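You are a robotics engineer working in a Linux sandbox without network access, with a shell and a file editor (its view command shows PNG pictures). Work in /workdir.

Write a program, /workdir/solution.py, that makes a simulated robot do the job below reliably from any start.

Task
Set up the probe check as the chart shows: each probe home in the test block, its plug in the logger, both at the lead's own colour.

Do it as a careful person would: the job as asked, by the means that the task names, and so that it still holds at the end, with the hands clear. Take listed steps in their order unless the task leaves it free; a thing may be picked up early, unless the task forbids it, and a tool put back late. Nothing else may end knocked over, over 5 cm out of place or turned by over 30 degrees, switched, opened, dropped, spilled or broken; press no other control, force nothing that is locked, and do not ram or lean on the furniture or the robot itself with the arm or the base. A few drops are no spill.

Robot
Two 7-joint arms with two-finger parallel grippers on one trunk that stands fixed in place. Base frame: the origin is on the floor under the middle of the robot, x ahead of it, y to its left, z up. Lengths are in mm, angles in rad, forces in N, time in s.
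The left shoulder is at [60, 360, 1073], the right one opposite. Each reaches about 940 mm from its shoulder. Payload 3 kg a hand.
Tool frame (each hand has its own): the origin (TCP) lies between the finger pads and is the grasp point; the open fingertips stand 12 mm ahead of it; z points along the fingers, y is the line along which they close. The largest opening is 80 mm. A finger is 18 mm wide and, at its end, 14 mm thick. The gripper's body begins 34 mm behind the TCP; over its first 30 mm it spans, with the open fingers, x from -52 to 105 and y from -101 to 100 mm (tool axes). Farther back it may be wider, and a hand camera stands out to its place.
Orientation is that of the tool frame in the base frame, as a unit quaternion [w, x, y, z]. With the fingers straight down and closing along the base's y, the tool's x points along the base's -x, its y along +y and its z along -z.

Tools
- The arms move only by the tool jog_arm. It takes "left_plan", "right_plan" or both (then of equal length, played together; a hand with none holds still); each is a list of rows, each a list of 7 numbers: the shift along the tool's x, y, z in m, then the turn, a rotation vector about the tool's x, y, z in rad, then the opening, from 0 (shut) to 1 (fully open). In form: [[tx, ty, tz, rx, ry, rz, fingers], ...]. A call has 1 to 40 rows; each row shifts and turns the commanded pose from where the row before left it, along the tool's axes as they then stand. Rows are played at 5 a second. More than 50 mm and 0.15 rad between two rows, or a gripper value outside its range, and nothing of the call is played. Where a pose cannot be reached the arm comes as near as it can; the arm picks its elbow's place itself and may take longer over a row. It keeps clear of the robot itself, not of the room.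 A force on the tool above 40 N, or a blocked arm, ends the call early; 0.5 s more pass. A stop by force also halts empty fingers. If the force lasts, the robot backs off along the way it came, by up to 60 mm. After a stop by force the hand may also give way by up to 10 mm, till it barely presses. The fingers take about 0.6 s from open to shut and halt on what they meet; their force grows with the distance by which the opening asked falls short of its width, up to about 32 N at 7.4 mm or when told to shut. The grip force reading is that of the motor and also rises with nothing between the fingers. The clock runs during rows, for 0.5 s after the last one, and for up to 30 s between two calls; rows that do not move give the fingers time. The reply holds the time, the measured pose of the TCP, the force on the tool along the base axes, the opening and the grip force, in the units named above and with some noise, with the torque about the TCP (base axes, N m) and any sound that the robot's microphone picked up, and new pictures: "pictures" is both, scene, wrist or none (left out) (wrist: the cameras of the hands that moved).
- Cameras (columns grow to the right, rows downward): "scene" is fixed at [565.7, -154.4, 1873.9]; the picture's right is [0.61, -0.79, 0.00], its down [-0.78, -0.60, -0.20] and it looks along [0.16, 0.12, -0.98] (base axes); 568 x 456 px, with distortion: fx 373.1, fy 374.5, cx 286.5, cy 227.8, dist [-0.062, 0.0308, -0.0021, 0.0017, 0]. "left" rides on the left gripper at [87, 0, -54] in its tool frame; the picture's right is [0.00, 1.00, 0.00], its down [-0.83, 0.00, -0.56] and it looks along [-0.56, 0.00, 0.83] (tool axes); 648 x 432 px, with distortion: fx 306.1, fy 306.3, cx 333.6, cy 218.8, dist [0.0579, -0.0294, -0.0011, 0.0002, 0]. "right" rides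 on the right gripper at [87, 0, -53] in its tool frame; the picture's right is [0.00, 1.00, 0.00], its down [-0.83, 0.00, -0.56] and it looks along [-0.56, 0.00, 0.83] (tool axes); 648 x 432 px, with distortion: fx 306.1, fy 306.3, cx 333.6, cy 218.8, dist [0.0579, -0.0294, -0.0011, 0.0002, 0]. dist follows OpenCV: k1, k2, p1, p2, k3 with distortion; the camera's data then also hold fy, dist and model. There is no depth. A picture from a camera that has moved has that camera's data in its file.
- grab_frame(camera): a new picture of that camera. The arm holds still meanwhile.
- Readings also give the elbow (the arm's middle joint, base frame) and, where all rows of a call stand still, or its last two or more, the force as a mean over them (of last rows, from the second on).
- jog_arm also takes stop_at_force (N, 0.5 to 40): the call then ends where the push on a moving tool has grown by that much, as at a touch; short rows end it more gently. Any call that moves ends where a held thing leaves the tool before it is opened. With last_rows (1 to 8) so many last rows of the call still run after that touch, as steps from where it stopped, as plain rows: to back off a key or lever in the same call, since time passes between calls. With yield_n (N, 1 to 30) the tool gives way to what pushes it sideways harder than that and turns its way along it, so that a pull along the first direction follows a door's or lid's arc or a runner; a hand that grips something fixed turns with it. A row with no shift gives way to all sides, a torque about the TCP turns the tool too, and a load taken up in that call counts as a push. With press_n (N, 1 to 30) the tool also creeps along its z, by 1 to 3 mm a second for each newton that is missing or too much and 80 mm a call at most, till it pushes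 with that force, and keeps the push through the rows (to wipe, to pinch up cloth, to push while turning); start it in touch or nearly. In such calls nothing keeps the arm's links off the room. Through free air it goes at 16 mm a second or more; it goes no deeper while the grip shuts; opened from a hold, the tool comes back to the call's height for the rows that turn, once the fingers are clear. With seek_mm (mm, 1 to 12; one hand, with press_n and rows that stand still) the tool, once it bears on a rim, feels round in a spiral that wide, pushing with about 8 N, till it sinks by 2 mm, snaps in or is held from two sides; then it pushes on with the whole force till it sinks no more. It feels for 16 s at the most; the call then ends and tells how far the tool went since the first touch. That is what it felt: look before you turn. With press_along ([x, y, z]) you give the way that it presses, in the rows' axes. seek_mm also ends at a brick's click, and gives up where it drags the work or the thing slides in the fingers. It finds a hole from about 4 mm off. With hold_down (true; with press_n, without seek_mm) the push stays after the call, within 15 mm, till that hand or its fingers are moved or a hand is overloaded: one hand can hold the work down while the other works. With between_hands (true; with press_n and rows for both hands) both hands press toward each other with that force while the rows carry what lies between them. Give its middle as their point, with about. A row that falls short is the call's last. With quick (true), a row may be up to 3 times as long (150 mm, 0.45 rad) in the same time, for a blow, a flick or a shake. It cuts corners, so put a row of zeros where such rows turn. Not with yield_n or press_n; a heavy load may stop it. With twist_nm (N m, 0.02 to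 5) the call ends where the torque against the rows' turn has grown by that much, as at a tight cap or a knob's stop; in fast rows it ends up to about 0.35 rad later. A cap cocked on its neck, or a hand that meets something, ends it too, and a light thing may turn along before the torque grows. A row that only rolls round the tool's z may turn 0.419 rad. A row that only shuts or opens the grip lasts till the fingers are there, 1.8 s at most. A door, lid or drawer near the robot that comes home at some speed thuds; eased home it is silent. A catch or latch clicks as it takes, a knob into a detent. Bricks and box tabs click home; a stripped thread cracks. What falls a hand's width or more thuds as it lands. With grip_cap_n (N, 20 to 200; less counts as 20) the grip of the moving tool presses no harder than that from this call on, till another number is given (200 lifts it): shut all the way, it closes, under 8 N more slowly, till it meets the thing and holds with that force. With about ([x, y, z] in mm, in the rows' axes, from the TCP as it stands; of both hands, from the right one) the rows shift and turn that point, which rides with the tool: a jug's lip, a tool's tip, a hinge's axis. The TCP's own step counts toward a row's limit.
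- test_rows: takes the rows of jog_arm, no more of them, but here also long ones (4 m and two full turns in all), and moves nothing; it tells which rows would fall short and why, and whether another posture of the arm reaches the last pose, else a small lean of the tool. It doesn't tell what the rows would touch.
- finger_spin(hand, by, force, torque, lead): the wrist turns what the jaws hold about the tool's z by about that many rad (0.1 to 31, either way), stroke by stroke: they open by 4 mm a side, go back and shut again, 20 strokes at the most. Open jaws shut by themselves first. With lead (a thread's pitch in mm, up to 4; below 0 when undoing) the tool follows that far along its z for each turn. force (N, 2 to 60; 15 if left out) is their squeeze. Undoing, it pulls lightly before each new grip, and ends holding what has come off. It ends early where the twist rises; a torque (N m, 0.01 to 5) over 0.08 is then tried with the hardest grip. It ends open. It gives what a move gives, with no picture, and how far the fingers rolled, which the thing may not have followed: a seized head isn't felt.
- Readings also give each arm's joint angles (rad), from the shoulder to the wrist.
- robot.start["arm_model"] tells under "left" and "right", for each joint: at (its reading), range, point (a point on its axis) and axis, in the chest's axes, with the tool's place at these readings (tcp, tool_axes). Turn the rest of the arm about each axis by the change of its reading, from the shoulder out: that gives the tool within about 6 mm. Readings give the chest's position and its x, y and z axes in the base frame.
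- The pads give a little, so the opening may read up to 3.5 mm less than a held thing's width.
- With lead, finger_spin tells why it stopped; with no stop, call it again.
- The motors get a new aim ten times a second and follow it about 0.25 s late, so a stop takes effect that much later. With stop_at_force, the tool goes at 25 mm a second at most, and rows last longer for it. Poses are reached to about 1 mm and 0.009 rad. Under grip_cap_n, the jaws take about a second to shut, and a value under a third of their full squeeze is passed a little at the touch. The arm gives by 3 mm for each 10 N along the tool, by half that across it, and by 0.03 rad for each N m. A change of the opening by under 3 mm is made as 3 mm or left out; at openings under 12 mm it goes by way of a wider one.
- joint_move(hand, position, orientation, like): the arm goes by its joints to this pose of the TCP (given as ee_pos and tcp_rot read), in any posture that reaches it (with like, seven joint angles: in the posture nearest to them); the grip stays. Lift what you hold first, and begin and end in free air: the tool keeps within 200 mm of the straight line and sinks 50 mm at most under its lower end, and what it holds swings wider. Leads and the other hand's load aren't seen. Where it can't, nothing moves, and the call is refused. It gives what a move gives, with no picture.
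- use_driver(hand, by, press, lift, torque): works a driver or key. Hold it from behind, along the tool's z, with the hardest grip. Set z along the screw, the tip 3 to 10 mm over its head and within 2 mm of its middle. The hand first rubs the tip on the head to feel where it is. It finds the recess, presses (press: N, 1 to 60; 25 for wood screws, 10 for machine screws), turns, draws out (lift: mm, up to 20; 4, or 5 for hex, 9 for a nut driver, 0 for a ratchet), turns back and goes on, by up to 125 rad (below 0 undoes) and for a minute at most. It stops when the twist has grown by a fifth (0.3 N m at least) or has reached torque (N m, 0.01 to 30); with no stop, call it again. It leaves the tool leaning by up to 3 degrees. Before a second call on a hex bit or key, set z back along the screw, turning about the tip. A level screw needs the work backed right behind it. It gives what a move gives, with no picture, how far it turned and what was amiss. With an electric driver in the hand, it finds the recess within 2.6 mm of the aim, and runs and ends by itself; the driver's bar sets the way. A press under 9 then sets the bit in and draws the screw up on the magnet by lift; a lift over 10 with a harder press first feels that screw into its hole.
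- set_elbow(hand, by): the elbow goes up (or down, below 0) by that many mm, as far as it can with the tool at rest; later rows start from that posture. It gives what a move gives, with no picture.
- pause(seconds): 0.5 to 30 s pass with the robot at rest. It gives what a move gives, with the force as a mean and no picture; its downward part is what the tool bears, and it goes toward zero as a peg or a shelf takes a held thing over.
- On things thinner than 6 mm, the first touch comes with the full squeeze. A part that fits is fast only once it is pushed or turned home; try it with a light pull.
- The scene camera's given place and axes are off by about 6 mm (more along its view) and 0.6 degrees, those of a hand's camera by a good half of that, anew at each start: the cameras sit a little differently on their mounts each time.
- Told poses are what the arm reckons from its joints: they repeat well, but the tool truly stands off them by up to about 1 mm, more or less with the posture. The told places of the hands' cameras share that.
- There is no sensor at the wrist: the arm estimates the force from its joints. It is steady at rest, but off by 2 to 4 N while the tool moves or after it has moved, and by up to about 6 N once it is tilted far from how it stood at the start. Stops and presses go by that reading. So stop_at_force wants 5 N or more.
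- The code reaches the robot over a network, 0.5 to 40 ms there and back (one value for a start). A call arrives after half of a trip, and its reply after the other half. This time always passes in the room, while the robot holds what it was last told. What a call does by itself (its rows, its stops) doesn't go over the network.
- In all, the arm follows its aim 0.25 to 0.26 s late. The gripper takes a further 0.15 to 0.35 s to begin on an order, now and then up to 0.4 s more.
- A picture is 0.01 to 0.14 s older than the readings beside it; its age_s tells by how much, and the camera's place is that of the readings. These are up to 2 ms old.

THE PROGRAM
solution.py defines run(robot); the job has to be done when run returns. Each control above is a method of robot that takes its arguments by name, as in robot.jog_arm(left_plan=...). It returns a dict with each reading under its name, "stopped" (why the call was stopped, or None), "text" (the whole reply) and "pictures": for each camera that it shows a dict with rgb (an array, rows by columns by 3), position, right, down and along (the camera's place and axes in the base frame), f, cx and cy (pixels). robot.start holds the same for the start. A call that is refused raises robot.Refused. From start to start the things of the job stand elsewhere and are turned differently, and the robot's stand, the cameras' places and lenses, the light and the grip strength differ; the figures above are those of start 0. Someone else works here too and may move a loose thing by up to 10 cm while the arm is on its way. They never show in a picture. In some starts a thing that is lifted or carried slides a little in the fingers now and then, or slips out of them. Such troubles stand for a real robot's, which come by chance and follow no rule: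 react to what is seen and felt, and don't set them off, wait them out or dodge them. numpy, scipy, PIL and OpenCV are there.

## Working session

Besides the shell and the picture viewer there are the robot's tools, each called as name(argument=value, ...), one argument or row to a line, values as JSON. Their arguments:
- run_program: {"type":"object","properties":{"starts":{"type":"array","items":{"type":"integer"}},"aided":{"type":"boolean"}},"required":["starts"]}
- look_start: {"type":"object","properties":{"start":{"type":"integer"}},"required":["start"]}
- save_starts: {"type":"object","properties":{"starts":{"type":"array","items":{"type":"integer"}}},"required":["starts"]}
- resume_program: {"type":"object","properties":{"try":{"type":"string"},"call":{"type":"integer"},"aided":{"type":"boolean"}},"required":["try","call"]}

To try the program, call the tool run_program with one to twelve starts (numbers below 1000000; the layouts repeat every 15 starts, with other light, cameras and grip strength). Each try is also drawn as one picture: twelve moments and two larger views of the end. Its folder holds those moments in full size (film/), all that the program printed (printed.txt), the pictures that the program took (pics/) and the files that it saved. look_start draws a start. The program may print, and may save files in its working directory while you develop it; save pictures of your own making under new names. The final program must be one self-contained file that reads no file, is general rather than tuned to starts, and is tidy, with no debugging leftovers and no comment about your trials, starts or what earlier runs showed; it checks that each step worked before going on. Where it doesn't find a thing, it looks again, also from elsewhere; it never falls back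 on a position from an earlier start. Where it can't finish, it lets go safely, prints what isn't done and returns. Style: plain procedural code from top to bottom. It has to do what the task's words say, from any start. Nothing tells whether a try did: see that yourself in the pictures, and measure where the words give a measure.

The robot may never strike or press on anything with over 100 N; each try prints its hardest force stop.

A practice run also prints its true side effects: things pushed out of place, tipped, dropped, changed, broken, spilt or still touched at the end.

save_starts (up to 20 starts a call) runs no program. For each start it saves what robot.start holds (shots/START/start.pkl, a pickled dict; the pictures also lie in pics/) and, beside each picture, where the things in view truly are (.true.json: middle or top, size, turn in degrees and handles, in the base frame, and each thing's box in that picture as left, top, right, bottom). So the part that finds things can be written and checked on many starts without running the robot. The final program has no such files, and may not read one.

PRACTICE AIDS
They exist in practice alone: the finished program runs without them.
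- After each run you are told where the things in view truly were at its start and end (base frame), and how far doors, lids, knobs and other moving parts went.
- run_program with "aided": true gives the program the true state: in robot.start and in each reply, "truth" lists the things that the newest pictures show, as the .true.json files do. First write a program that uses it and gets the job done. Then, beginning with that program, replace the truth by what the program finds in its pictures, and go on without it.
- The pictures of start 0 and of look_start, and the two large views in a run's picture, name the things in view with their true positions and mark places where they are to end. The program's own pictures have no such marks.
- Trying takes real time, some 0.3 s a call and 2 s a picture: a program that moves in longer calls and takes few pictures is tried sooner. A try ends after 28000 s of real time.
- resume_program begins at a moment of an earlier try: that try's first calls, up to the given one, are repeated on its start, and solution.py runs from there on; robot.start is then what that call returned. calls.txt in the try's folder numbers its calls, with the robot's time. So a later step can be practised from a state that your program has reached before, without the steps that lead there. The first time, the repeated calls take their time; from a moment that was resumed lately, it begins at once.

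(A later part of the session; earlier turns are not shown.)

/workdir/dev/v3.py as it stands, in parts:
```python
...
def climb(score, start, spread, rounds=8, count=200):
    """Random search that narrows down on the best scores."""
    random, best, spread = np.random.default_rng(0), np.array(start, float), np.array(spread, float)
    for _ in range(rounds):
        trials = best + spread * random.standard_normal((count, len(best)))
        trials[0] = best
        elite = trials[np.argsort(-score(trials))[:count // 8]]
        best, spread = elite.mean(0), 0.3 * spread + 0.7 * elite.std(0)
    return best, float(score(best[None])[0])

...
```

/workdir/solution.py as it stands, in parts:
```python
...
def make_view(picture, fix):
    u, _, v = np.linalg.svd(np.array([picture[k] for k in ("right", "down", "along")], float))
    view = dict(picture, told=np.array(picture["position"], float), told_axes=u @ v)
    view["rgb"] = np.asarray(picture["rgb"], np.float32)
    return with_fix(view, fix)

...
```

```bash
cd /workdir && cat > dev/p1_look.py <<'E'
"""Set up the probe check: each probe into the test block and its plug into the logger, colour by colour.

Lengths are in mm and angles in rad, in the base frame. A hand's attitude is (yaw, pitch, roll), all zero with the
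fingers down and the camera on the robot's side. An end's pose is (x, y, z, heading, tilt) of the middle of its grip.
"""
import cv2
import numpy as np
from scipy.optimize import linear_sum_assignment
from scipy.spatial.transform import Rotation

DEG = np.pi / 180
UP = np.array([0.0, 0.0, 1.0])
SIDE = {"left": 1, "right": -1}
TABLE = 740.0
SPACING = 32.0
DISC = 12.3

# The block takes the probes, the logger the plugs: height of the sockets, of the top above them, and so on.
UNITS = {
    "probe": dict(height=22.0, top=24.25, label=9.65, depth=60.0, width=136.0),
    "plug": dict(height=80.0, top=45.4, label=13.1, depth=95.0, width=136.0),
}
# Half length and radius of an end's grip, and the length of its pin.
ENDS = {"probe": dict(half=21.3, radius=7.3, pin=39.1), "plug": dict(half=13.5, radius=6.4, pin=13.3)}
# Hue in degrees and its tolerance, range of saturation, range of log brightness: all against the bare table.
COLOURS = {
    "red": (-3, 15, 0.5, 9.0, -9.0, 9.0),
    "blue": (232, 22, 0.4, 9.0, -9.0, 9.0),
    "green": (148, 25, 0.35, 9.0, -9.0, 9.0),
    "yellow": (86, 11, 0.45, 9.0, -9.0, 9.0),
    "white": (243, 30, 0.07, 0.33, -0.25, 9.0),
    "brown": (24, 30, 0.11, 0.56, -1.6, -0.08),
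    "purple": (292, 24, 0.35, 9.0, -9.0, 9.0),
    "orange": (48, 20, 0.45, 9.0, -0.9, 9.0),
}

world = {}


# ---------------------------------------------------------------- geometry and fitting

def unit(vectors):
    return vectors / (np.linalg.norm(vectors, axis=-1, keepdims=True) + 1e-9)


def ramp(x, low, high):
    return np.clip((x - low) / (high - low), 0.0, 1.0)


def direction(heading, tilt=0.0):
    heading, tilt = np.broadcast_arrays(heading, tilt)
    return np.stack([np.cos(heading) * np.cos(tilt), np.sin(heading) * np.cos(tilt), np.sin(tilt)], -1)


def nearest_turn(angle, near):
    return angle + 2 * np.pi * np.round((near - angle) / (2 * np.pi))


def combinations(*choices):
    return np.stack(np.meshgrid(*choices, indexing="ij"), -1).reshape(-1, len(choices)).astype(float)


def grid(x0, x1, y0, y1, z, step):
    x, y = np.meshgrid(np.arange(x0, x1, step), np.arange(y0, y1, step), indexing="ij")
    return np.stack([x, y, np.full(x.shape, z)], -1).astype(float)


def solve(residuals, prior, spread, start, tolerance, rounds=6):
    """Robust Gauss-Newton fit of pixel residuals, held to a prior."""
    x, spread = np.array(start, float), np.asarray(spread, float)
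    for _ in range(rounds):
        r = residuals(x)
        jacobian = np.array([(residuals(x + 1e-3 * s) - r) / 1e-3 for s in np.diag(spread)]).T
        weights = 0.25 / (1 + (r / tolerance) ** 2)
        normal = (jacobian.T * weights) @ jacobian + np.eye(len(x))
        x -= spread * np.linalg.solve(normal, jacobian.T @ (weights * r) + (x - prior) / spread)
    return x


def climb(score, start, spread, rounds=8, count=200):
    """Random search that narrows down on the best scores."""
    random, best, spread = np.random.default_rng(0), np.array(start, float), np.array(spread, float)
    for _ in range(rounds):
        trials = best + spread * random.standard_normal((count, len(best)))
        trials[0] = best
        elite = trials[np.argsort(-score(trials))[:count // 8]]
        best, spread = elite.mean(0), 0.3 * spread + 0.7 * elite.std(0)
    return best, float(score(best[None])[0])


# ---------------------------------------------------------------- pictures

def with_fix(view, fix):
    """The view with its camera shifted (mm) and turned (centirad) from where it is told to be."""
    return dict(view, position=view["told"] + fix[:3] @ view["told_axes"],
                axes=Rotation.from_rotvec(fix[3:6] / 100).as_matrix() @ view["told_axes"])


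def plain_view(picture, fix):
    u, _, v = np.linalg.svd(np.array([picture[k] for k in ("right", "down", "along")], float))
    rgb = cv2.GaussianBlur(np.asarray(picture["rgb"], np.float32), (0, 0), 0.6)
    return with_fix(dict(picture, rgb=rgb, told=np.array(picture["position"], float), told_axes=u @ v), fix)


def project(view, points):
    q = (points - view["position"]) @ view["axes"].T
    depth = np.maximum(q[..., 2], 1e-3)
    x, y = np.clip(q[..., 0] / depth, -1.5, 1.5), np.clip(q[..., 1] / depth, -1.5, 1.5)
    k1, k2, p1, p2, k3 = view["dist"]
    r = x * x + y * y
    s = 1 + r * (k1 + r * (k2 + r * k3))
    u = x * s + 2 * p1 * x * y + p2 * (r + 2 * x * x)
    v = y * s + p1 * (r + 2 * y * y) + 2 * p2 * x * y
    return np.stack([view["f"] * u + view["cx"], view["fy"] * v + view["cy"]], -1)


def sample(image, pixels, outside=0.0):
    flat = pixels.reshape(-1, 2).astype(np.float32)
    count = len(flat)
    flat = np.pad(flat, ((0, 512 - count % 512), (0, 0))).reshape(-1, 512, 2)
    values = cv2.remap(image, flat, None, cv2.INTER_LINEAR, borderValue=(outside,) * 4)
    return values.reshape((-1,) + image.shape[2:])[:count].reshape(pixels.shape[:-1] + image.shape[2:])


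def chroma(rgb):
    logs = np.log(rgb + 4.0)
    return np.stack([logs[..., 0] - logs[..., 1], logs[..., 1] - logs[..., 2]], -1)


def table_colour(view):
    """The commonest colour on the table's top: the white balance for this camera."""
    colours = sample(view["rgb"], project(view, grid(520, 900, -450, 450, TABLE, 5)), -1e3).reshape(-1, 3)
    colours = colours[colours.min(1) > 50]
    tints = chroma(colours)
    centre = np.median(tints, 0)
    for share in (60, 45, 30, 30):
        distance = np.linalg.norm(tints - centre, axis=1)
        near = distance <= np.percentile(distance, share)
        centre = tints[near].mean(0)
    return np.median(colours[near], 0)


def add_shades(view, table):
    """Adds to the view how much each pixel looks like each lead's colour, like black and like bare table."""
    tint = chroma(view["rgb"]) - chroma(table)
    hue, saturation = np.arctan2(tint[..., 1], tint[..., 0]) / DEG, np.hypot(tint[..., 0], tint[..., 1])
    value, bare = np.log(view["rgb"].max(2) + 4.0), saturation < 0.05
    value -= np.median(value[bare]) if bare.mean() > 0.15 else np.log(0.9 * table.max())
    view.update(soft=np.sqrt(view["rgb"]), value=value.astype(np.float32), shades={})
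    view["vivid"] = ramp(np.linalg.norm(tint + [0.05, 0.12], axis=2), 0.15, 0.45).astype(np.float32)
    view["black"] = (ramp(value, -0.5, -1.2) * ramp(saturation, 0.7, 0.4)).astype(np.float32)
    view["bare"] = (ramp(saturation, 0.14, 0.07) * ramp(value, -1.2, -0.8)).astype(np.float32)
    for name, (centre, width, least, most, darkest, brightest) in COLOURS.items():
        shade = ramp(np.abs((hue - centre + 180) % 360 - 180), 1.25 * width, 0.75 * width)
        shade *= ramp(saturation, 0.7 * least, 1.3 * least) * ramp(saturation, 1.15 * most, 0.85 * most)
        shade *= ramp(value, darkest - 0.2, darkest + 0.2) * ramp(value, brightest + 0.1, brightest - 0.1)
        view["shades"][name] = shade.astype(np.float32)
    return view


def find_edges(view, pixels, across, span, width=1.5):
    """The strongest edge within span of each pixel, along the given directions, and whether it is a clear one."""
    steps = np.reshape(span, (-1, 1)) * np.linspace(-1, 1, 41) + np.zeros((len(pixels), 1))
    lines, half = pixels[:, None] + steps[..., None] * across[:, None], 0.5 * across[:, None]
    slope = np.linalg.norm(sample(view["soft"], lines + half, np.nan) - sample(view["soft"], lines - half, np.nan), axis=2)
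    inside, slope = np.isfinite(slope).all(1), np.nan_to_num(slope) + 1e-4
    peak = steps[np.arange(len(steps)), slope.argmax(1)]
    weights = slope ** 3 * (np.abs(steps - peak[:, None]) < np.reshape(width, (-1, 1)))
    found = pixels + ((weights * steps).sum(1) / weights.sum(1))[:, None] * across
    return found, inside & (slope.max(1) > 0.25) & (np.abs(peak) < 0.95 * span)


# ---------------------------------------------------------------- the rows of sockets: (x, y, z, yaw) of their middles

def row_axes(row):
    return np.array([direction(row[3]), direction(row[3] + np.pi / 2), UP])


def socket_place(kind, colour):
    row = world["rows"][kind]
    return row[:3] + SPACING * (3.5 - world["order"][kind].index(colour)) * row_axes(row)[1]


def row_marks(kind):
    """Points on each socket's coloured disc and on its label on the top, in the row's axes."""
    shape = UNITS[kind]
    marks = [(0, 9.5 * np.cos(a), 9.5 * np.sin(a)) for a in np.arange(4) * np.pi / 2]
    marks += [(shape["label"] + a, b, shape["top"]) for a in (-4.5, 4.5) for b in (-6.5, 6.5)]
    return np.array(marks) + SPACING * (3.5 - np.arange(8))[:, None, None] * [0, 1, 0]


def search_row(view, kind):
    """The best place for a row of eight evenly spaced patches of colour, and its score."""
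    shape, step, layers = UNITS[kind], 2.0, []
    for height in (shape["height"], shape["height"] + shape["top"]):
        points = grid(450, 1050, -450, 450, TABLE + height, step)
        layers.append(cv2.GaussianBlur(sample(view["vivid"], project(view, points)), (0, 0), 0.8))
    best = (None, -np.inf)
    for yaw in np.arange(-30, 30.1, 1.5) * DEG:
        score = 0.0
        for layer, back, spread in zip(layers, (0.0, shape["label"]), (7.0, 5.0)):
            kernel = np.zeros((101, 161), np.float32)
            marks = [(SPACING * (k - 3.5) + side, 1 / 16) for k in range(8) for side in (-spread, spread)]
            for along, weight in marks + [(SPACING * (k - 3), -1 / 7) for k in range(7)]:
                spot = (along * direction(yaw + np.pi / 2) + back * direction(yaw)) / step
                kernel[50 + round(spot[0]), 80 + round(spot[1])] += weight
            score = score + cv2.filter2D(layer, -1, kernel, borderType=cv2.BORDER_CONSTANT) / 2
        at = np.unravel_index(score.argmax(), score.shape)
        if score[at] > best[1]:
            best = (np.array([*points[at][:2], TABLE + shape["height"], yaw]), float(score[at]))
    return best


def read_colours(view, kind, row):
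    """Gives each socket its colour; the row may be a socket or two off. Returns row, colours and how well they match."""
    best = (row, None, -1.0)
    for shift in (0, -1, 1, -2, 2):
        moved = row + [*(shift * SPACING * row_axes(row)[1]), 0]
        pixels = project(view, moved[:3] + row_marks(kind) @ row_axes(moved))
        match = np.array([sample(shade, pixels).mean(1) for shade in view["shades"].values()]).T
        sockets, colours = linear_sum_assignment(-match)
        if match[sockets, colours].mean() > best[2]:
            best = (moved, [list(COLOURS)[c] for c in colours], match[sockets, colours].mean())
    return best


def row_outline(kind):
    shape, points, normals = UNITS[kind], [], []
    for k in range(8):
        middle = np.array([0.0, SPACING * (3.5 - k), 0.0])
        for angle in np.arange(32) * np.pi / 16:
            normals.append([0.0, np.cos(angle), np.sin(angle)])
            points.append(middle + DISC * np.array(normals[-1]))
        for along in (-0.6, -0.2, 0.2, 0.6):
            for a, b in ((1, along), (-1, along), (along, 1), (along, -1)):
                normals.append([int(a), int(b), 0.0])
                points.append(middle + [shape["label"] + 7.0 * a, 9.0 * b, shape["top"]])
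    return np.array(points), np.array(normals)


def trace_row(view, kind, row, reach):
    """Where the outlines of the discs and labels show in the picture, within reach (mm) of their expected places."""
    local, normals = row_outline(kind)
    points, normals = row[:3] + local @ row_axes(row), normals @ row_axes(row)
    tangents = np.cross(normals, np.where(local[:, 2:] > DISC + 1, UP, row_axes(row)[0]))
    pixels = project(view, points)
    across = unit(project(view, points + 0.5 * tangents) - pixels)[:, ::-1] * [1, -1]
    scale = np.sum((project(view, points + normals) - pixels) * across, 1)
    across, scale = across * np.sign(scale)[:, None], np.abs(scale)
    found, clear = find_edges(view, pixels, across, np.maximum(reach * scale, 2.0), np.maximum(0.6 * scale, 1.5))
    gap = np.maximum(1.2 * scale, 2.0)[:, None] * across
    for k, colour in enumerate(world["order"][kind]):
        part, shade = slice(48 * k, 48 * k + 48), view["shades"][colour]
        clear[part] &= sample(shade, found[part] - gap[part]) - sample(shade, found[part] + gap[part]) > 0.4
    clear &= scale > 0.3
    return local[clear], found[clear], across[clear]


def row_misfit(view, row, edges):
    local, found, across = edges
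    return np.sum((project(view, row[:3] + local @ row_axes(row)) - found) * across, 1)


def fit_row(view, kind):
    """The row's pose in this picture and the edges that show it, or None. Looks near its last place, then farther."""
    last, marks = world["rows"][kind], row_marks(kind)
    near, far = np.arange(-14, 14.1, 1.0), np.arange(-130, 130.1, 3.25)
    for trials in (combinations(near, near, [0], [0]), combinations(far, far, [0], np.arange(-24, 25, 3) * DEG)):
        score = []
        for turn in np.unique(trials[:, 3]):
            rows = last + trials[trials[:, 3] == turn]
            points = rows[:, None, None, :3] + marks @ row_axes(rows[0])
            seen = [sample(view["shades"][c], project(view, points[:, k])) for k, c in enumerate(world["order"][kind])]
            score.append(np.c_[np.sum(seen, (0, 2)), rows])
        score = np.concatenate(score)
        start = row = score[score[:, 0] >= score[:, 0].max() - 0.3, 1:].mean(0)
        for reach in (3.5, 2.0, 1.0):
            edges = trace_row(view, kind, row, reach)
            row = solve(lambda r: row_misfit(view, r, edges), start, [4.0, 4.0, 1.0, 0.02], row, reach / 3, 4)
        if np.sum(np.abs(row_misfit(view, row, edges)) < 0.7) >= max(35, 0.6 * len(edges[0])):
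            return row, edges
    return None


def unit_box(kind):
    """Middle, axes and half sizes of the block or the logger."""
    shape, row = UNITS[kind], world["rows"][kind]
    tall = shape["height"] + shape["top"]
    middle = np.array([*(row[:3] + shape["depth"] / 2 * row_axes(row)[0])[:2], TABLE + tall / 2])
    return middle, row_axes(row), np.array([shape["depth"] / 2, shape["width"], tall / 2])


def hidden(view, points):
    """Whether the block or the logger stands between the camera and each point."""
    result = np.zeros(points.shape[:-1], bool)
    for kind in UNITS:
        middle, axes, half = unit_box(kind)
        start, way = (view["position"] - middle) @ axes.T, (points - view["position"]) @ axes.T + 1e-9
        low, high = (-half - start) / way, (half - start) / way
        result |= np.minimum(low, high).max(-1) < np.minimum(np.maximum(low, high).min(-1), 1.0)
    return result


# ---------------------------------------------------------------- the ends of the leads

def end_score(view, colour, kind, poses):
    """How well the picture shows this end at each of the poses: about 1.6 at best."""
    half, radius, pin = (ENDS[kind][k] for k in ("half", "radius", "pin"))
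    centres, along = poses[:, :3], direction(poses[:, 3], poses[:, 4])
    sight = unit(centres - view["position"])
    across = unit(np.cross(along, sight))
    ahead = np.sign(np.sum(along * sight, 1))[:, None] * np.cross(along, across)
    axes = np.stack([along, across, ahead], 1)

    def read(image, points):
        return sample(image, project(view, centres[:, None] + np.array(points) @ axes))

    shade, stations = view["shades"][colour], np.linspace(1.2 - half, half - 1.2, 7)
    grip = read(shade, [(s, k * (radius - 1.5), 0) for s in stations for k in (-1, 0, 1)]).mean(1)
    beside = read(shade, [(s, k * (radius + 1.3), 0) for s in stations for k in (-1, 1)]).mean(1)
    beyond = read(shade, [(s * (half + d), k * 4, s * 0.7 * radius) for k in (-1, 1) for s, d in ((1, 1.5), (1, 5), (-1, 1.5))])
    boot = read(view["black"], [(-half - s, k * 1.2, -2) for s in (2, 5, 8) for k in (-1, 1)]).mean(1)
    lines = read(view["value"], [(s, k, 0) for s in np.linspace(half + 6, half + pin - 2, 5) for k in (-5, -1, 0, 1, 5)])
    lines = lines.reshape(-1, 5, 5)
    metal = ramp(np.abs(lines[..., 1:4] - lines[..., [0, 4]].mean(2, keepdims=True)).mean(2), 0.0, 0.25).mean(1)
    return grip * (1 + 0.5 * boot + 0.2 * metal) - 0.6 * beside - 0.5 * beyond.mean(1)


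def spot_ends(view, colour, floor=TABLE):
    """Everything in the picture that may be an end of this lead, lying on a level at this height; the best first."""
    points = grid(460, 1030, -750, 750, floor + 7.0, 1.5)
    plan = cv2.blur(sample(view["shades"][colour], project(view, points)), (7, 7))
    count, labels = cv2.connectedComponents((plan > 0.62).astype(np.uint8))
    found = []
    for label in range(1, count):
        blob = points[labels == label]
        if not 8 < len(blob) < 900 or hidden(view, blob).mean() > 0.5:
            continue
        middle = blob.mean(0)
        main = np.linalg.svd(blob - middle, full_matrices=False)[2][0]
        tries = []
        for kind in ENDS:
            for turn in (0, np.pi):
                start = [*middle[:2], floor + ENDS[kind]["radius"], np.arctan2(main[1], main[0]) + turn, 0.0]
                pose, score = climb(lambda poses: end_score(view, colour, kind, poses), start, [5, 5, 0, 0.25, 0], 7, 120)
                tries.append(dict(kind=kind, pose=pose, score=score))
        found.append(max(tries, key=lambda end: end["score"]))
    return sorted(found, key=lambda end: -end["score"])

E
cat > dev/p2_move.py <<'E'

# ---------------------------------------------------------------- moving the hands

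def orientation(angles):
    angles = np.asarray(angles, float)
    return Rotation.from_euler("ZYX", angles * [1, -1, 1]).as_matrix() * [-1.0, 1.0, -1.0]


def bearing(hand, position):
    return np.arctan2(position[..., 1] - 360.0 * SIDE[hand], position[..., 0] - 60.0)


def wrist_yaw(hand, position, yaw):
    """The same yaw, counted in the turn that the last joint can give."""
    return nearest_turn(yaw, bearing(hand, position) - 45 * DEG * SIDE[hand])


def spare_reach(hand, position, angles):
    """How many mm the arm has to spare at this pose; below zero it is out of reach or past the last joint's end."""
    fingers = orientation(angles)[..., 2]
    arm = position - 207.0 * fingers - [60.0, 360.0 * SIDE[hand], 1073.0]
    along = np.sum(arm * fingers, -1)
    spare = 719.4 - np.hypot(along, np.sqrt(np.sum(arm * arm, -1) - along ** 2) - 88.0)
    twist = np.abs(SIDE[hand] * (np.asarray(angles)[..., 0] - bearing(hand, position)) / DEG + 45)
    return np.minimum(spare, 3 * (158 - twist))


def tool_pose(hand):
    reading = world["reading"]
    position = np.array(reading[hand + "_ee_pos"], float)
    w, x, y, z = reading[hand + "_tcp_rot"]
    axes = Rotation.from_quat([x, y, z, w]).as_matrix()
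    angles = Rotation.from_matrix(axes * [-1.0, 1.0, -1.0]).as_euler("ZYX") * [1, -1, 1]
    angles[0] = nearest_turn(angles[0], bearing(hand, position) + SIDE[hand] * reading[hand + "_joint angles"][6])
    return position, angles


def path_rows(hand, path, grip, step):
    (position, angles), rows = tool_pose(hand), []
    axes = orientation(angles)
    for goal, goal_angles in path:
        goal, goal_angles = np.asarray(goal, float), np.asarray(goal_angles, float)
        count = int(max(np.linalg.norm(goal - position) / step, np.linalg.norm(goal_angles - angles) / 0.13)) + 1
        for i in range(1, count + 1):
            after = orientation(angles + (goal_angles - angles) * i / count)
            shift, turn = (goal - position) @ axes / count / 1000, Rotation.from_matrix(axes.T @ after).as_rotvec()
            rows.append([*map(float, shift), *map(float, turn), grip])
            axes = after
        position, angles = goal, goal_angles
    return rows


def move(hand, *path, opening=None, step=40.0, rest=0, picture=False, **options):
    """Takes the hand through the poses (position, angles) and then rests for some rows. Returns the reply."""
    grip = world["grip"][hand] if opening is None else float(opening) / 80.0
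    rows = path_rows(hand, path, grip, step) + [[0.0] * 6 + [grip]] * rest
    for first in range(0, len(rows), 40):
        pictures = "wrist" if picture and first + 40 >= len(rows) else "none"
        reading = world["robot"].jog_arm(**{hand + "_plan": rows[first:first + 40]}, pictures=pictures, **options)
        world["reading"], world["grip"][hand] = reading, grip
        trace(hand, reading, path)  #DEBUG
        if reading["stopped"]:
            break
    return reading


def look(hand, *path, **options):
    """Moves the hand, lets it settle and returns what its camera sees."""
    reading = move(hand, *path, rest=3, picture=True, **options)
    if reading["stopped"]:
        reading = move(hand, rest=3, picture=True)
    view = plain_view(reading["pictures"][hand], world["fix"][hand])
    keep(hand, reading)  #DEBUG
    if hand not in world["table"]:
        world["table"][hand] = table_colour(view)
    return add_shades(view, world["table"][hand])


def route(hand, position, angles, height=TABLE + 160):
    """A way to a pose that goes over the logger, and turns the hand only well in front of the chart."""
    start, attitude = tool_pose(hand)
    position, angles = np.asarray(position, float), np.asarray(angles, float)
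    way = [([*start[:2], max(start[2], height)], attitude), ([min(start[0], 720), start[1], max(start[2], height)], attitude),
           ([min(position[0], 720), position[1], max(position[2], height)], angles),
           ([*position[:2], max(position[2], height)], angles), (position, angles)]
    before = [(start, attitude)] + way
    return [b for a, b in zip(before, way) if np.linalg.norm(np.subtract(a[0], b[0])) > 1 or b is way[2]]


def park(hand):
    if world["parked"].get(hand) is not True:
        move(hand, *route(hand, (390, 450 * SIDE[hand], TABLE + 290), (0, 0, 0)))
        world["parked"][hand] = True


def use(hand):
    """Gets the other hand out of the way."""
    park("right" if hand == "left" else "left")
    world["parked"][hand] = False


# ---------------------------------------------------------------- finding the block and the logger

def find_rows(hand, view):
    """Finds both rows and the order of their colours in a view that shows them whole."""
    found = {kind: read_colours(view, kind, search_row(view, kind)[0]) for kind in UNITS}
    note("rows", hand, [(f[0], round(float(f[2]), 2), "".join(c[0] for c in f[1])) for f in found.values()])  #DEBUG
    if min(match for _, _, match in found.values()) < 0.55:
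        return False
    world["rows"] = {kind: row for kind, (row, _, _) in found.items()}
    world["order"] = {kind: order for kind, (_, order, _) in found.items()}
    return True


def locate_units():
    for hand, y in (("left", 0), ("right", 0), ("left", 150), ("right", -150), ("left", 300), ("right", -300)):
        use(hand)
        if find_rows(hand, look(hand, *route(hand, (560, y, TABLE + 260), (0, 12 * DEG, 0)), opening=80)):
            return True
    return False


def calibrate(hand):
    """Finds how the hand's camera truly sits on its mount, from several views of the sockets."""
    use(hand)
    side, middle, seen = SIDE[hand], world["rows"]["probe"], []
    prior = x = np.r_[np.zeros(6), world["rows"]["probe"], world["rows"]["plug"]]
    for dx, dy, z, yaw, pitch, roll in ((-110, 30, 250, 0, 10, 0), (-80, 30, 140, 0, 8, 0), (-60, -20, 110, 25, 5, 0),
                                        (20, 40, 180, 0, -10, 0), (-50, 110, 110, -35, 10, 0), (-60, 70, 150, 0, 22, -15)):
        position = (middle[0] + dx, middle[1] + side * dy, TABLE + z)
        angles = np.array([side * yaw, pitch, side * roll]) * DEG
        view = look(hand, *([(position, angles)] if seen else route(hand, position, angles)), opening=80)
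        for i, kind in enumerate(UNITS):
            fit = fit_row(view, kind)
            if fit:
                seen.append((view, i, fit[1]))
        if not seen:
            continue

        def residuals(x):
            return np.concatenate([row_misfit(with_fix(v, x), x[6 + 4 * i:10 + 4 * i], edges) for v, i, edges in seen])

        x = solve(residuals, prior, [3, 3, 4, 0.6, 0.6, 0.6] + 2 * [20, 20, 1, 0.1], x, 2.0, 3)
        x = solve(residuals, prior, [3, 3, 4, 0.6, 0.6, 0.6] + 2 * [20, 20, 1, 0.1], x, 0.4, 5)
        world["fix"][hand], world["rows"] = x[:6], {"probe": x[6:10], "plug": x[10:14]}
    note("calibrated", hand, x, len(seen), np.median(np.abs(residuals(x))).round(2))  #DEBUG
    return len(seen) >= 6

E
cat > dev/debug.py <<'E'
import pickle, os
np.set_printoptions(precision=2, suppress=True, linewidth=250)
LOG = []
OUT = []
def note(*words):
    OUT.append(f"[{world.get('calls', 0)}] " + " ".join(str(w) for w in words))
def trace(hand, reading, path):
    world["calls"] = world.get("calls", 0) + 1
    extra = " | ".join(l for l in reading["text"].split("\n") if not l.startswith(("left_", "right_", "chest", "t:", "left joints", "right joints")))
    p, a = tool_pose(hand)
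    err = np.round(p - path[-1][0], 1) if len(path) else ""
    note("   ", hand[0], reading["t"], p.round(1), (a / DEG).round(1), "err", err, "F", reading[hand + "_wrist_force"], "o", reading[hand + "_opening"], extra[:200])
def keep(hand, reading):
    LOG.append(dict(call=world["calls"], hand=hand, pic=reading["pictures"][hand], truth=reading.get("truth"), pose=tool_pose(hand), opening=reading[hand + "_opening"],
                    fix=world["fix"][hand], table=world["table"].get(hand), rows=dict(world.get("rows", {})), order=world.get("order"), job=world.get("job"), held=world.get("held"), home=set(world.get("home", ()))))
    STATE[world["calls"]] = pickle.dumps({k: v for k, v in world.items() if k not in ("robot", "reading", "views")})
STATE = {}
def tag(name):
    LOG[-1]["tag"] = name
def finish():
    pickle.dump(LOG, open("log.pkl", "wb"))
    pickle.dump(STATE, open("state.pkl", "wb"))
    open("notes.txt", "w").write("\n".join(OUT))
_run = run
def run(robot):
    try:
        _run(robot)
    finally:
        finish()
E
cat > build.sh <<'E'
#!/bin/bash
# build.sh [final]
cd /workdir
if [ "$1" = final ]; then cat dev/p[0-9]_*.py | grep -v '#DEBUG$' > solution.py; else cat dev/p[0-9]_*.py dev/debug.py > solution.py; fi
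python -m py_compile solution.py
E
chmod +x build.sh
```

```text
(no output)
```

```bash
cd /workdir && cat > dev/p3_pick.py <<'E'

# ---------------------------------------------------------------- finding an end and planning its grasp

def note_wall(view):
    """Records how far back the table is free, before something large and white: the chart."""
    points = grid(840, 1100, -750, 750, TABLE, 2.0)
    pixels = project(view, points)
    white = (sample(view["shades"]["white"], pixels) > 0.5) & (pixels[..., 1] < 305) & ~hidden(view, points)
    white = cv2.morphologyEx(white.astype(np.uint8), cv2.MORPH_OPEN, np.ones((4, 24), np.uint8))
    white = cv2.morphologyEx(cv2.morphologyEx(white, cv2.MORPH_CLOSE, np.ones((13, 13), np.uint8)), cv2.MORPH_OPEN, np.ones((15, 15), np.uint8))
    front = np.where(white.any(0), points[white.argmax(0), 0, 0], 1100.0)
    world["wall"] = np.minimum(world["wall"], cv2.erode(front[None], np.ones((1, 21), np.uint8))[0])


def seated_pose(kind, colour):
    row = world["rows"][kind]
    return np.r_[socket_place(kind, colour) - ENDS[kind]["half"] * direction(row[3]), row[3], 0.0]


def loose_ends(view, colour, floor=TABLE):
    """The well seen ends of this lead, leaving out those that are home."""
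    ends = [end for end in spot_ends(view, colour, floor) if end["score"] > 1.0 and (end["kind"], colour) not in world["home"]]
    for kind in ENDS:
        if (kind, colour) in world["home"]:
            seat = project(view, seated_pose(kind, colour)[:3])
            size = 25 * view["f"] / np.linalg.norm(seated_pose(kind, colour)[:3] - view["position"])
            ends = [end for end in ends if np.linalg.norm(project(view, end["pose"][:3]) - seat) > size]
    return ends


def survey():
    """Looks over the table on both sides and notes where the ends lie."""
    best = {}
    for hand, side in SIDE.items():
        use(hand)
        y = world["rows"]["probe"][1] + 230 * side
        for x, z, pitch in ((640, 230, -12), (720, 250, 2)):
            view = look(hand, *route(hand, (x, y, TABLE + z), (0, pitch * DEG, 0)), opening=80)
            tag("survey")  #DEBUG
            note_wall(view)
            for colour in COLOURS:
                for end in loose_ends(view, colour):
                    if end["score"] > best.get((end["kind"], colour), 0):
                        best[end["kind"], colour], world["ends"][end["kind"], colour] = end["score"], end["pose"]


def search_end(kind, colour):
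    """Looks for an end from one place after another, beginning where it is likely to be. Returns its pose or None."""
    middle = world["rows"]["probe"][1]
    guess = world["ends"].get((kind, colour), world["ends"].get(("plug", colour), np.array([600.0, middle])))
    side = 1 if guess[1] > middle else -1
    places = [(np.clip(guess[0] + 10, 600, 740), guess[1], 200, 0)]
    for s in (side, -side):
        places += [(620, middle + 220 * s, 230, 0), (740, middle + 260 * s, 230, 0), (580, middle + 40 * s, 200, 0),
                   (660, middle + 300 * s, 200, -70 * s), (660, middle + 450 * s, 260, 0)]
    for x, y, z, yaw in places:
        hand = "left" if y > 0 else "right"
        if world["parked"].get(hand) and abs(y) < 120:
            hand = "right" if y > 0 else "left"
        use(hand)
        view = look(hand, *route(hand, (x, y, TABLE + z), (yaw * DEG, -10 * DEG, 0)), opening=80)
        tag("search")  #DEBUG
        for end in loose_ends(view, colour):
            if end["kind"] == kind:
                return end["pose"]
    return None


def hand_points(openings):
    """Points on the outside of the hand in the tool frame, for each opening; the first eight are the fingertips."""
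    body = [(x, y, -35) for x in (-19, 19) for y in np.arange(-88, 89, 22)]
    body += [(x, y, z) for x in (-31, 31) for y in np.arange(-90, 91, 22.5) for z in (-46, -75, -110)]
    body += [(x, y, z) for x in (-18, 18) for y in (-101, 101) for z in (-45, -75, -110)]
    body += [(x, y, z) for y in (-24, 0, 24) for x, z in ((-52, -45), (-52, -81), (60, -45), (87, -43), (107, -68), (85, -95))]
    fingers = np.array([(x, s * y, z) for z, thick in ((12, 14), (-5, 19), (-22, 25)) for x in (-9, 9) for s in (-1, 1)
                        for y in (0.01, thick)])
    fingers = fingers + np.reshape(openings, (-1, 1, 1)) / 2 * np.sign(fingers) * [0, 1, 0]
    return np.concatenate([fingers, np.broadcast_to(body, (len(fingers), len(body), 3))], 1)


def clearance(positions, angles, openings, beside=None):
    """The least distance from the hand to the block, the logger, the ends that are home, the chart and the table."""
    points = positions[:, None] + hand_points(openings) @ np.swapaxes(orientation(angles), 1, 2)
    boxes = [unit_box(kind) for kind in UNITS]
    for kind, colour in world["home"]:
        if kind != beside:
            size = np.array([ENDS[kind]["half"] + 5, ENDS[kind]["radius"], ENDS[kind]["radius"]])
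            axes = row_axes(world["rows"][kind])
            boxes.append((seated_pose(kind, colour)[:3] - 5 * axes[0], axes, size))
    wall = world["wall"][np.clip((points[..., 1] + 750) / 2, 0, 749).astype(int)]
    least = np.minimum((wall + 0.15 * (points[..., 2] - TABLE) - points[..., 0]).min(1), (points[:, 24:, 2] - TABLE - 12).min(1))
    for middle, axes, half in boxes:
        out = np.abs((points - middle) @ axes.T) - half
        least = np.minimum(least, (np.linalg.norm(np.maximum(out, 0), axis=2) + np.minimum(out.max(2), 0)).min(1))
    return least


def holding_pose(held, centre, heading, roll=0.0):
    """The hand's pose that puts the held end (middle and axis in the tool frame) level at this place and heading."""
    axes = orientation((heading, np.arctan2(held[1][2], -held[1][0]), roll))
    axes = Rotation.from_rotvec(np.cross(axes @ held[1], direction(heading))).as_matrix() @ axes
    angles = Rotation.from_matrix(axes * [-1.0, 1.0, -1.0]).as_euler("ZYX") * [1, -1, 1]
    angles[0] = nearest_turn(angles[0], heading)
    return centre - axes @ held[0], angles


def seating_roll(hand, kind, colour, held):
    """The least sideways lean with which this hand can push the held end home, or None."""
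    seat = seated_pose(kind, colour)
    for roll in np.array([0, 3, -3, 6, -6]) * DEG:
        position, angles = holding_pose(held, seat[:3], seat[3], roll)
        if spare_reach(hand, position, angles) > 15 and clearance(position[None], angles[None], [18.0], kind)[0] > 1.5:
            return roll
    return None


def planned_hold(shift, pitch, depth=7.5):
    axis = np.array([-np.cos(pitch), 0.0, np.sin(pitch)])
    return np.array([0.0, 0.0, depth]) - shift * axis, axis


def clutter_cost(view, kind, pose, positions, angles, openings):
    """How much of other things lies where the fingers would come down, or between them and the end."""
    points = grid(pose[0] - 70, pose[0] + 70, pose[1] - 70, pose[1] + 70, pose[2] - 2, 1.0)
    local = np.abs((points - pose[:3]) @ np.array([direction(pose[3]), direction(pose[3] + np.pi / 2)]).T)
    own = (local[..., 0] < ENDS[kind]["half"] + 12) & (local[..., 1] < ENDS[kind]["radius"] + 1.5)
    taken = ((sample(view["bare"], project(view, points), 1.0) < 0.5) & ~own).astype(np.uint8)
    thick = cv2.morphologyEx(taken, cv2.MORPH_OPEN, cv2.getStructuringElement(cv2.MORPH_ELLIPSE, (9, 9)))
    tips = np.array([(x, s * y, 10.0) for x in np.arange(-10, 11, 4) for s in (-1, 1) for y in np.arange(-5, 16, 2.5) + 0.01])
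    sides = np.array([s for _ in range(6) for s in (-1, 1) for _ in range(9)])
    tips = tips + openings[:, None, None] / 2 * sides[:, None] * [0, 1, 0]
    spots = (positions[:, None] + tips @ np.swapaxes(orientation(angles), 1, 2) - points[0, 0])[..., [1, 0]]
    return 25 * sample(taken.astype(np.float32), spots).mean(1) + 100 * sample(thick.astype(np.float32), spots).mean(1)


def plan_grasp(kind, colour, pose, view=None, hands=tuple(SIDE)):
    """The best way to take an end that lies at this pose, or None. One that does not allow seating it costs more."""
    radius, along = ENDS[kind]["radius"], direction(pose[3], pose[4])
    shifts = (1.0, -3.0, 5.0, -7.0) if kind == "probe" else (-2.5, -5.0, 2.0)
    shift, slant, pitch, roll, turn, gap = combinations(
        shifts, np.arange(-45, 46, 15) * DEG, np.arange(-12, 25, 6) * DEG, np.arange(-8, 9, 4) * DEG, (0, np.pi), (5.0, 2.5)).T
    openings = 2 * radius / np.cos(slant) + 18 * np.tan(np.abs(slant)) + 2 * gap
    angles = np.stack([pose[3] + slant + turn, pitch, roll], 1)
    axes, grips = orientation(angles), pose[:3] + shift[:, None] * along
    lowest = (hand_points(openings)[:, :8] @ axes[:, 2, :, None])[..., 0].min(1)
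    depth = np.maximum(7.0, (TABLE + 1.0 - grips[:, 2] - lowest) / -axes[:, 2, 2])
    positions = grips - depth[:, None] * axes[:, :, 2]
    room = np.minimum(clearance(positions, angles, openings), clearance(positions - 35 * axes[:, :, 2], angles, openings))
    cost = (np.abs(pitch / DEG - 12) / 10 + (slant / DEG / 18) ** 2 + np.abs(roll / DEG) / 4 + np.abs(shift - shifts[0]) / 8
            + (5 - gap) / 4 + 3 * ramp(depth, 9.0, 12.0) + 3 * ramp(room, 12, 2) + 1e3 * ((room < 2) | (depth > 12)))
    if view is not None:
        cost = cost + clutter_cost(view, kind, pose, positions, angles, openings)
    plans = []
    for hand in hands:
        angles[:, 0] = wrist_yaw(hand, positions, angles[:, 0])
        spare, direct = spare_reach(hand, positions, angles), np.zeros(len(cost), bool)
        for s, p in combinations(shifts, np.unique(pitch[pitch >= 0])):
            if seating_roll(hand, kind, colour, planned_hold(s, p)) is not None:
                direct |= (shift == s) & (pitch == p) & (turn == 0)
        total = cost + 3 * ramp(spare, 25, 5) + 1e3 * (spare < 5) + 14 * ~direct + ramp(spare, 150, 25) + 0.3 * world["parked"][hand]
        i = total.argmin()
        note("plan", hand, round(total[i], 1), "shift", shift[i], "slant", round(slant[i] / DEG), (angles[i] / DEG).round(), "open", round(openings[i]), "depth", round(depth[i], 1), "room", round(room[i]), "spare", round(spare[i]), direct[i])  #DEBUG
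        plans.append(dict(cost=total[i], hand=hand, position=positions[i], angles=angles[i].copy(), opening=openings[i], grip=grips[i]))
    plan = min(plans, key=lambda p: p["cost"])
    return plan if plan["cost"] < 1e3 else None


def take(kind, colour, pose):
    """Looks at the end from close by, grasps it and lifts it. Returns the hand and the hold, or None."""
    plan = plan_grasp(kind, colour, pose)
    for _ in range(3):
        if plan is None:
            return None
        hand, back = plan["hand"], -orientation(plan["angles"])[:, 2]
        use(hand)
        view = look(hand, *route(hand, plan["position"] + 85 * back, plan["angles"]), opening=max(plan["opening"], 30))
        tag("hover")  #DEBUG
        ends = [end for end in loose_ends(view, colour) if end["kind"] == kind]
        if not ends:
            return None
        pose, _ = climb(lambda poses: end_score(view, colour, kind, poses), ends[0]["pose"], [1, 1, 0, 0.04, 0])
        world["ends"][kind, colour] = pose
        note("hover", pose, ends[0]["score"])  #DEBUG
        before, plan = plan, plan_grasp(kind, colour, pose, view)
        if plan and plan["hand"] == hand and np.linalg.norm(plan["grip"] - before["grip"]) < 25 and abs(plan["angles"][0] - before["angles"][0]) < 50 * DEG:
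            break
    else:
        return None
    position, angles, back = plan["position"], plan["angles"], -orientation(plan["angles"])[:, 2]
    move(hand, (position + 60 * back, angles), (position + 22 * back, angles), opening=plan["opening"], step=20, rest=2)
    move(hand, (position, angles), step=5, rest=1, stop_at_force=9)
    reading = move(hand, opening=0, rest=4)
    axes = orientation(tool_pose(hand)[1])
    along = direction(pose[3], pose[4]) @ axes
    axis = unit(along * [1, 0, 1])
    held = ((plan["grip"] - tool_pose(hand)[0]) @ axes * [1, 0, 1] + ((pose[:3] - plan["grip"]) @ axes @ along) * axis, axis)
    world["held"] = held  #DEBUG
    if reading[hand + "_opening"] < 8:
        move(hand, (position + 60 * back, angles), opening=plan["opening"], step=15)
        return None
    view = look(hand, (position + 20 * back, angles), (position + 20 * back + 40 * UP, angles), step=15)
    tag("lifted")  #DEBUG
    return hand, held

E
cat > dev/p4_seat.py <<'E'

# ---------------------------------------------------------------- carrying and seating

def carry(hand, kind, colour, held):
    """Takes the held end to the front of its socket so that its cord comes to lie well."""
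    position, angles = tool_pose(hand)
    seat, row = seated_pose(kind, colour), world["rows"]["probe"]
    front, facing = holding_pose(held, seat[:3] - 80 * direction(seat[3]), seat[3])
    if kind == "probe":
        plug = world["ends"].get(("plug", colour), position)
        side = 1 if position[1] > row[1] else -1
        if np.linalg.norm(plug[:2] - front[:2]) > 240:
            top = TABLE + 390
            spot = np.array([row[0] - 60, row[1] + 235 * side, 0])
            note("hoist")  #DEBUG
            move(hand, ([*position[:2], TABLE + 160], angles), ([min(plug[0] - 60, position[0]), plug[1] + 30 * side, top], angles), step=25)
            move(hand, ([spot[0] + 40, spot[1], top], angles), step=20)
            move(hand, ([spot[0] - 50, spot[1], top - 70], angles), step=15)
            move(hand, ([front[0], front[1], TABLE + 130], facing), step=25)
            world["ends"]["plug", colour] = spot
            return
        move(hand, *route(hand, [*front[:2], TABLE + 110], facing, TABLE + 110), step=25)
    else:
        lane = socket_place("probe", colour) - 110 * direction(row[3])
        move(hand, *route(hand, [*lane[:2], TABLE + 180], facing, TABLE + 150), step=25)


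def seat_end(hand, kind, colour, held):
    """Brings the held end up to its socket and pushes it home. Returns whether it snapped in."""
    pin, roll = ENDS[kind]["pin"], seating_roll(hand, kind, colour, held) or 0.0

    def at(depth, rise=0.0):
        seat = seated_pose(kind, colour)
        return holding_pose(held, seat[:3] + (depth - pin) * direction(seat[3]) + rise * UP, seat[3], roll)

    for name, path in (("high", [(-28, 45)]), ("near", [(-22, 0), (-8, 0)])):
        view = look(hand, *[at(*p) for p in path], step=25 if name == "high" else 12)
        tag(name)  #DEBUG
        fit = fit_row(view, kind)
        note("row", fit and (fit[0] - world["rows"][kind], len(fit[1][0])))  #DEBUG
        if fit:
            world["rows"][kind] = fit[0]
    move(hand, at(-4), step=2, rest=2)
    reading = move(hand, at(4.5), step=2, rest=2, stop_at_force=7)
    snapped = False
    if not reading["stopped"]:
        reading = move(hand, at(pin + 1.5), step=3, rest=2, stop_at_force=25)
        snapped = "snap" in reading["text"]
        for _ in range(3):
            if snapped:
                break
            position, angles = tool_pose(hand)
            snapped = "snap" in move(hand, (position + 1.5 * direction(world["rows"][kind][3]), angles), rest=2)["text"]
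    look(hand)  #DEBUG
    tag("home" if snapped else "stuck")  #DEBUG
    return snapped


def let_go(hand):
    position, angles = tool_pose(hand)
    move(hand, opening=max(world["reading"][hand + "_opening"] + 5.5, 16), rest=3)
    move(hand, (position - 50 * orientation(angles)[:, 2], angles), step=15)


def run(robot):
    world.update(robot=robot, reading=robot.start, grip={hand: 1.0 for hand in SIDE}, parked={hand: False for hand in SIDE},
                 fix={hand: np.zeros(6) for hand in SIDE}, table={}, home=set(), ends={}, wall=np.full(750, 1100.0))
    locate_units()
    for hand in SIDE:
        calibrate(hand)
    survey()
    note("wall", world["wall"][::25])  #DEBUG
    order = sorted(COLOURS, key=lambda colour: world["ends"].get(("probe", colour), [2000])[0])
    for colour in order:
        for kind in ENDS:
            world["job"] = (kind, colour)  #DEBUG
            note("=====", kind, colour)  #DEBUG
            for attempt in range(2):
                pose = world["ends"].get((kind, colour)) if attempt == 0 and kind == "probe" else search_end(kind, colour)
                grasp = pose is not None and take(kind, colour, pose)
                if grasp:
                    break
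            if not grasp:
                print("not taken", kind, colour)
                break
            hand, held = grasp
            carry(hand, kind, colour, held)
            if seat_end(hand, kind, colour, held):
                world["home"].add((kind, colour))
            else:
                print("not seated", kind, colour)
            let_go(hand)
        look(hand, *route(hand, world["rows"]["probe"][:3] + [-30, 0, 200], (0, -10 * DEG, 0)), opening=80)  #DEBUG
        tag("after")  #DEBUG
    for hand in SIDE:
        park(hand)
    print(len(world["home"]), "home")
E
./build.sh
```

```text
(no output)
```

run_program(
  starts=[1,8],
  aided=true,
)

```text
start 1: the program ran to its end; ended at 729 s after 313 calls; force stops 0; side effects: none; picture: runs/011_start1/film.png
truly, at the start (base frame, mm): red lead middle [738.0, 347.0, 743.0]; red probe middle [732.0, 214.0, 747.0], turned 5.0 degrees; red plug middle [768.0, 238.0, 746.0], turned 5.0 degrees; blue lead middle [797.0, -369.0, 743.0]; blue probe middle [830.0, -240.0, 747.0], turned 158.0 degrees; blue plug middle [858.0, -273.0, 746.0], turned -22.0 degrees; green lead middle [562.0, 364.0, 743.0]; green probe middle [567.0, 230.0, 747.0], turned -169.0 degrees; green plug middle [604.0, 259.0, 746.0], turned 11.0 degrees; yellow lead middle [664.0, -366.0, 743.0]; yellow probe middle [640.0, -235.0, 747.0], turned -176.0 degrees; yellow plug middle [679.0, -253.0, 746.0], turned 4.0 degrees; white lead middle [895.0, 375.0, 743.0]; white probe middle [846.0, 252.0, 747.0], turned 165.0 degrees; white plug middle [893.0, 261.0, 746.0], turned -15.0 degrees; brown lead middle [723.0, -389.0, 743.0]
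truly, at the end (base frame, mm): red lead middle [627.0, 157.0, 767.0]; red probe middle [664.0, 112.0, 762.0], turned 90.0 degrees; red plug middle [744.0, 100.0, 820.0], turned -94.0 degrees; blue lead middle [628.0, 26.0, 766.0]; blue probe middle [667.0, 80.0, 762.0], turned 88.0 degrees; blue plug middle [740.0, 68.0, 820.0], turned 88.0 degrees; green lead middle [643.0, 95.0, 763.0]; green probe middle [666.0, 48.0, 762.0], turned -92.0 degrees; green plug middle [744.0, 36.0, 820.0], turned -93.0 degrees; yellow lead middle [621.0, -51.0, 752.0]; yellow probe middle [666.0, 16.0, 762.0], turned -88.0 degrees; yellow plug middle [696.0, 32.0, 793.0], turned -34.0 degrees; white lead middle [596.0, 43.0, 762.0]; white probe middle [665.0, -16.0, 762.0], turned -90.0 degrees; white plug middle [716.0, -9.0, 794.0], turned -60.0 degrees; brown lead middle [611.0, -96.0, 770.0]
not seated plug orange
not seated plug yellow
not seated plug purple
not seated probe brown
not seated probe red
not seated plug blue
not seated plug white
9 home

start 8: the program ran to its end; ended at 711 s after 318 calls; force stops 0; side effects: none; picture: runs/011_start8/film.png
truly, at the start (base frame, mm): red lead middle [744.0, 351.0, 743.0]; red probe middle [719.0, 220.0, 747.0], turned -2.0 degrees; red plug middle [758.0, 239.0, 746.0], turned -3.0 degrees; blue lead middle [844.0, -341.0, 743.0]; blue probe middle [843.0, -208.0, 747.0], turned 172.0 degrees; blue plug middle [878.0, -233.0, 746.0], turned -8.0 degrees; green lead middle [616.0, 230.0, 743.0]; green probe middle [573.0, 120.0, 747.0], turned 148.0 degrees; green plug middle [619.0, 115.0, 746.0], turned -32.0 degrees; yellow lead middle [642.0, -316.0, 743.0]; yellow probe middle [640.0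, -182.0, 747.0], turned 173.0 degrees; yellow plug middle [675.0, -207.0, 746.0], turned -7.0 degrees; white lead middle [818.0, 362.0, 743.0]; white probe middle [855.0, 234.0, 747.0], turned -155.0 degrees; white plug middle [885.0, 270.0, 746.0], turned 25.0 degrees; brown lead middle [712.0, -388.0, 743.0]
truly, at the end (base frame, mm): red lead middle [627.0, 155.0, 767.0]; red probe middle [685.0, 97.0, 762.0], turned 94.0 degrees; red plug middle [752.0, 123.0, 820.0], turned -94.0 degrees; blue lead middle [648.0, 27.0, 769.0]; blue probe middle [700.0, 65.0, 762.0], turned 90.0 degrees; blue plug middle [756.0, 91.0, 820.0], turned -86.0 degrees; green lead middle [695.0, -10.0, 768.0]; green probe middle [702.0, 33.0, 762.0], turned -90.0 degrees; green plug middle [758.0, 59.0, 820.0], turned 96.0 degrees; yellow lead middle [659.0, -44.0, 760.0]; yellow probe middle [702.0, 2.0, 762.0], turned 88.0 degrees; yellow plug middle [737.0, 49.0, 793.0], turned -42.0 degrees; white lead middle [626.0, 18.0, 767.0]; white probe middle [699.0, -31.0, 762.0], turned -88.0 degrees; white plug middle [753.0, -4.0, 819.0], turned 123.0 degrees; brown lead middle [642.0, -97.0, 775.0]
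not seated probe orange
not seated plug orange
not seated probe purple
not seated plug purple
not seated plug yellow
not seated probe red
not seated plug red
not seated probe brown
not seated probe blue
not seated probe white
not seated plug white
5 home
```

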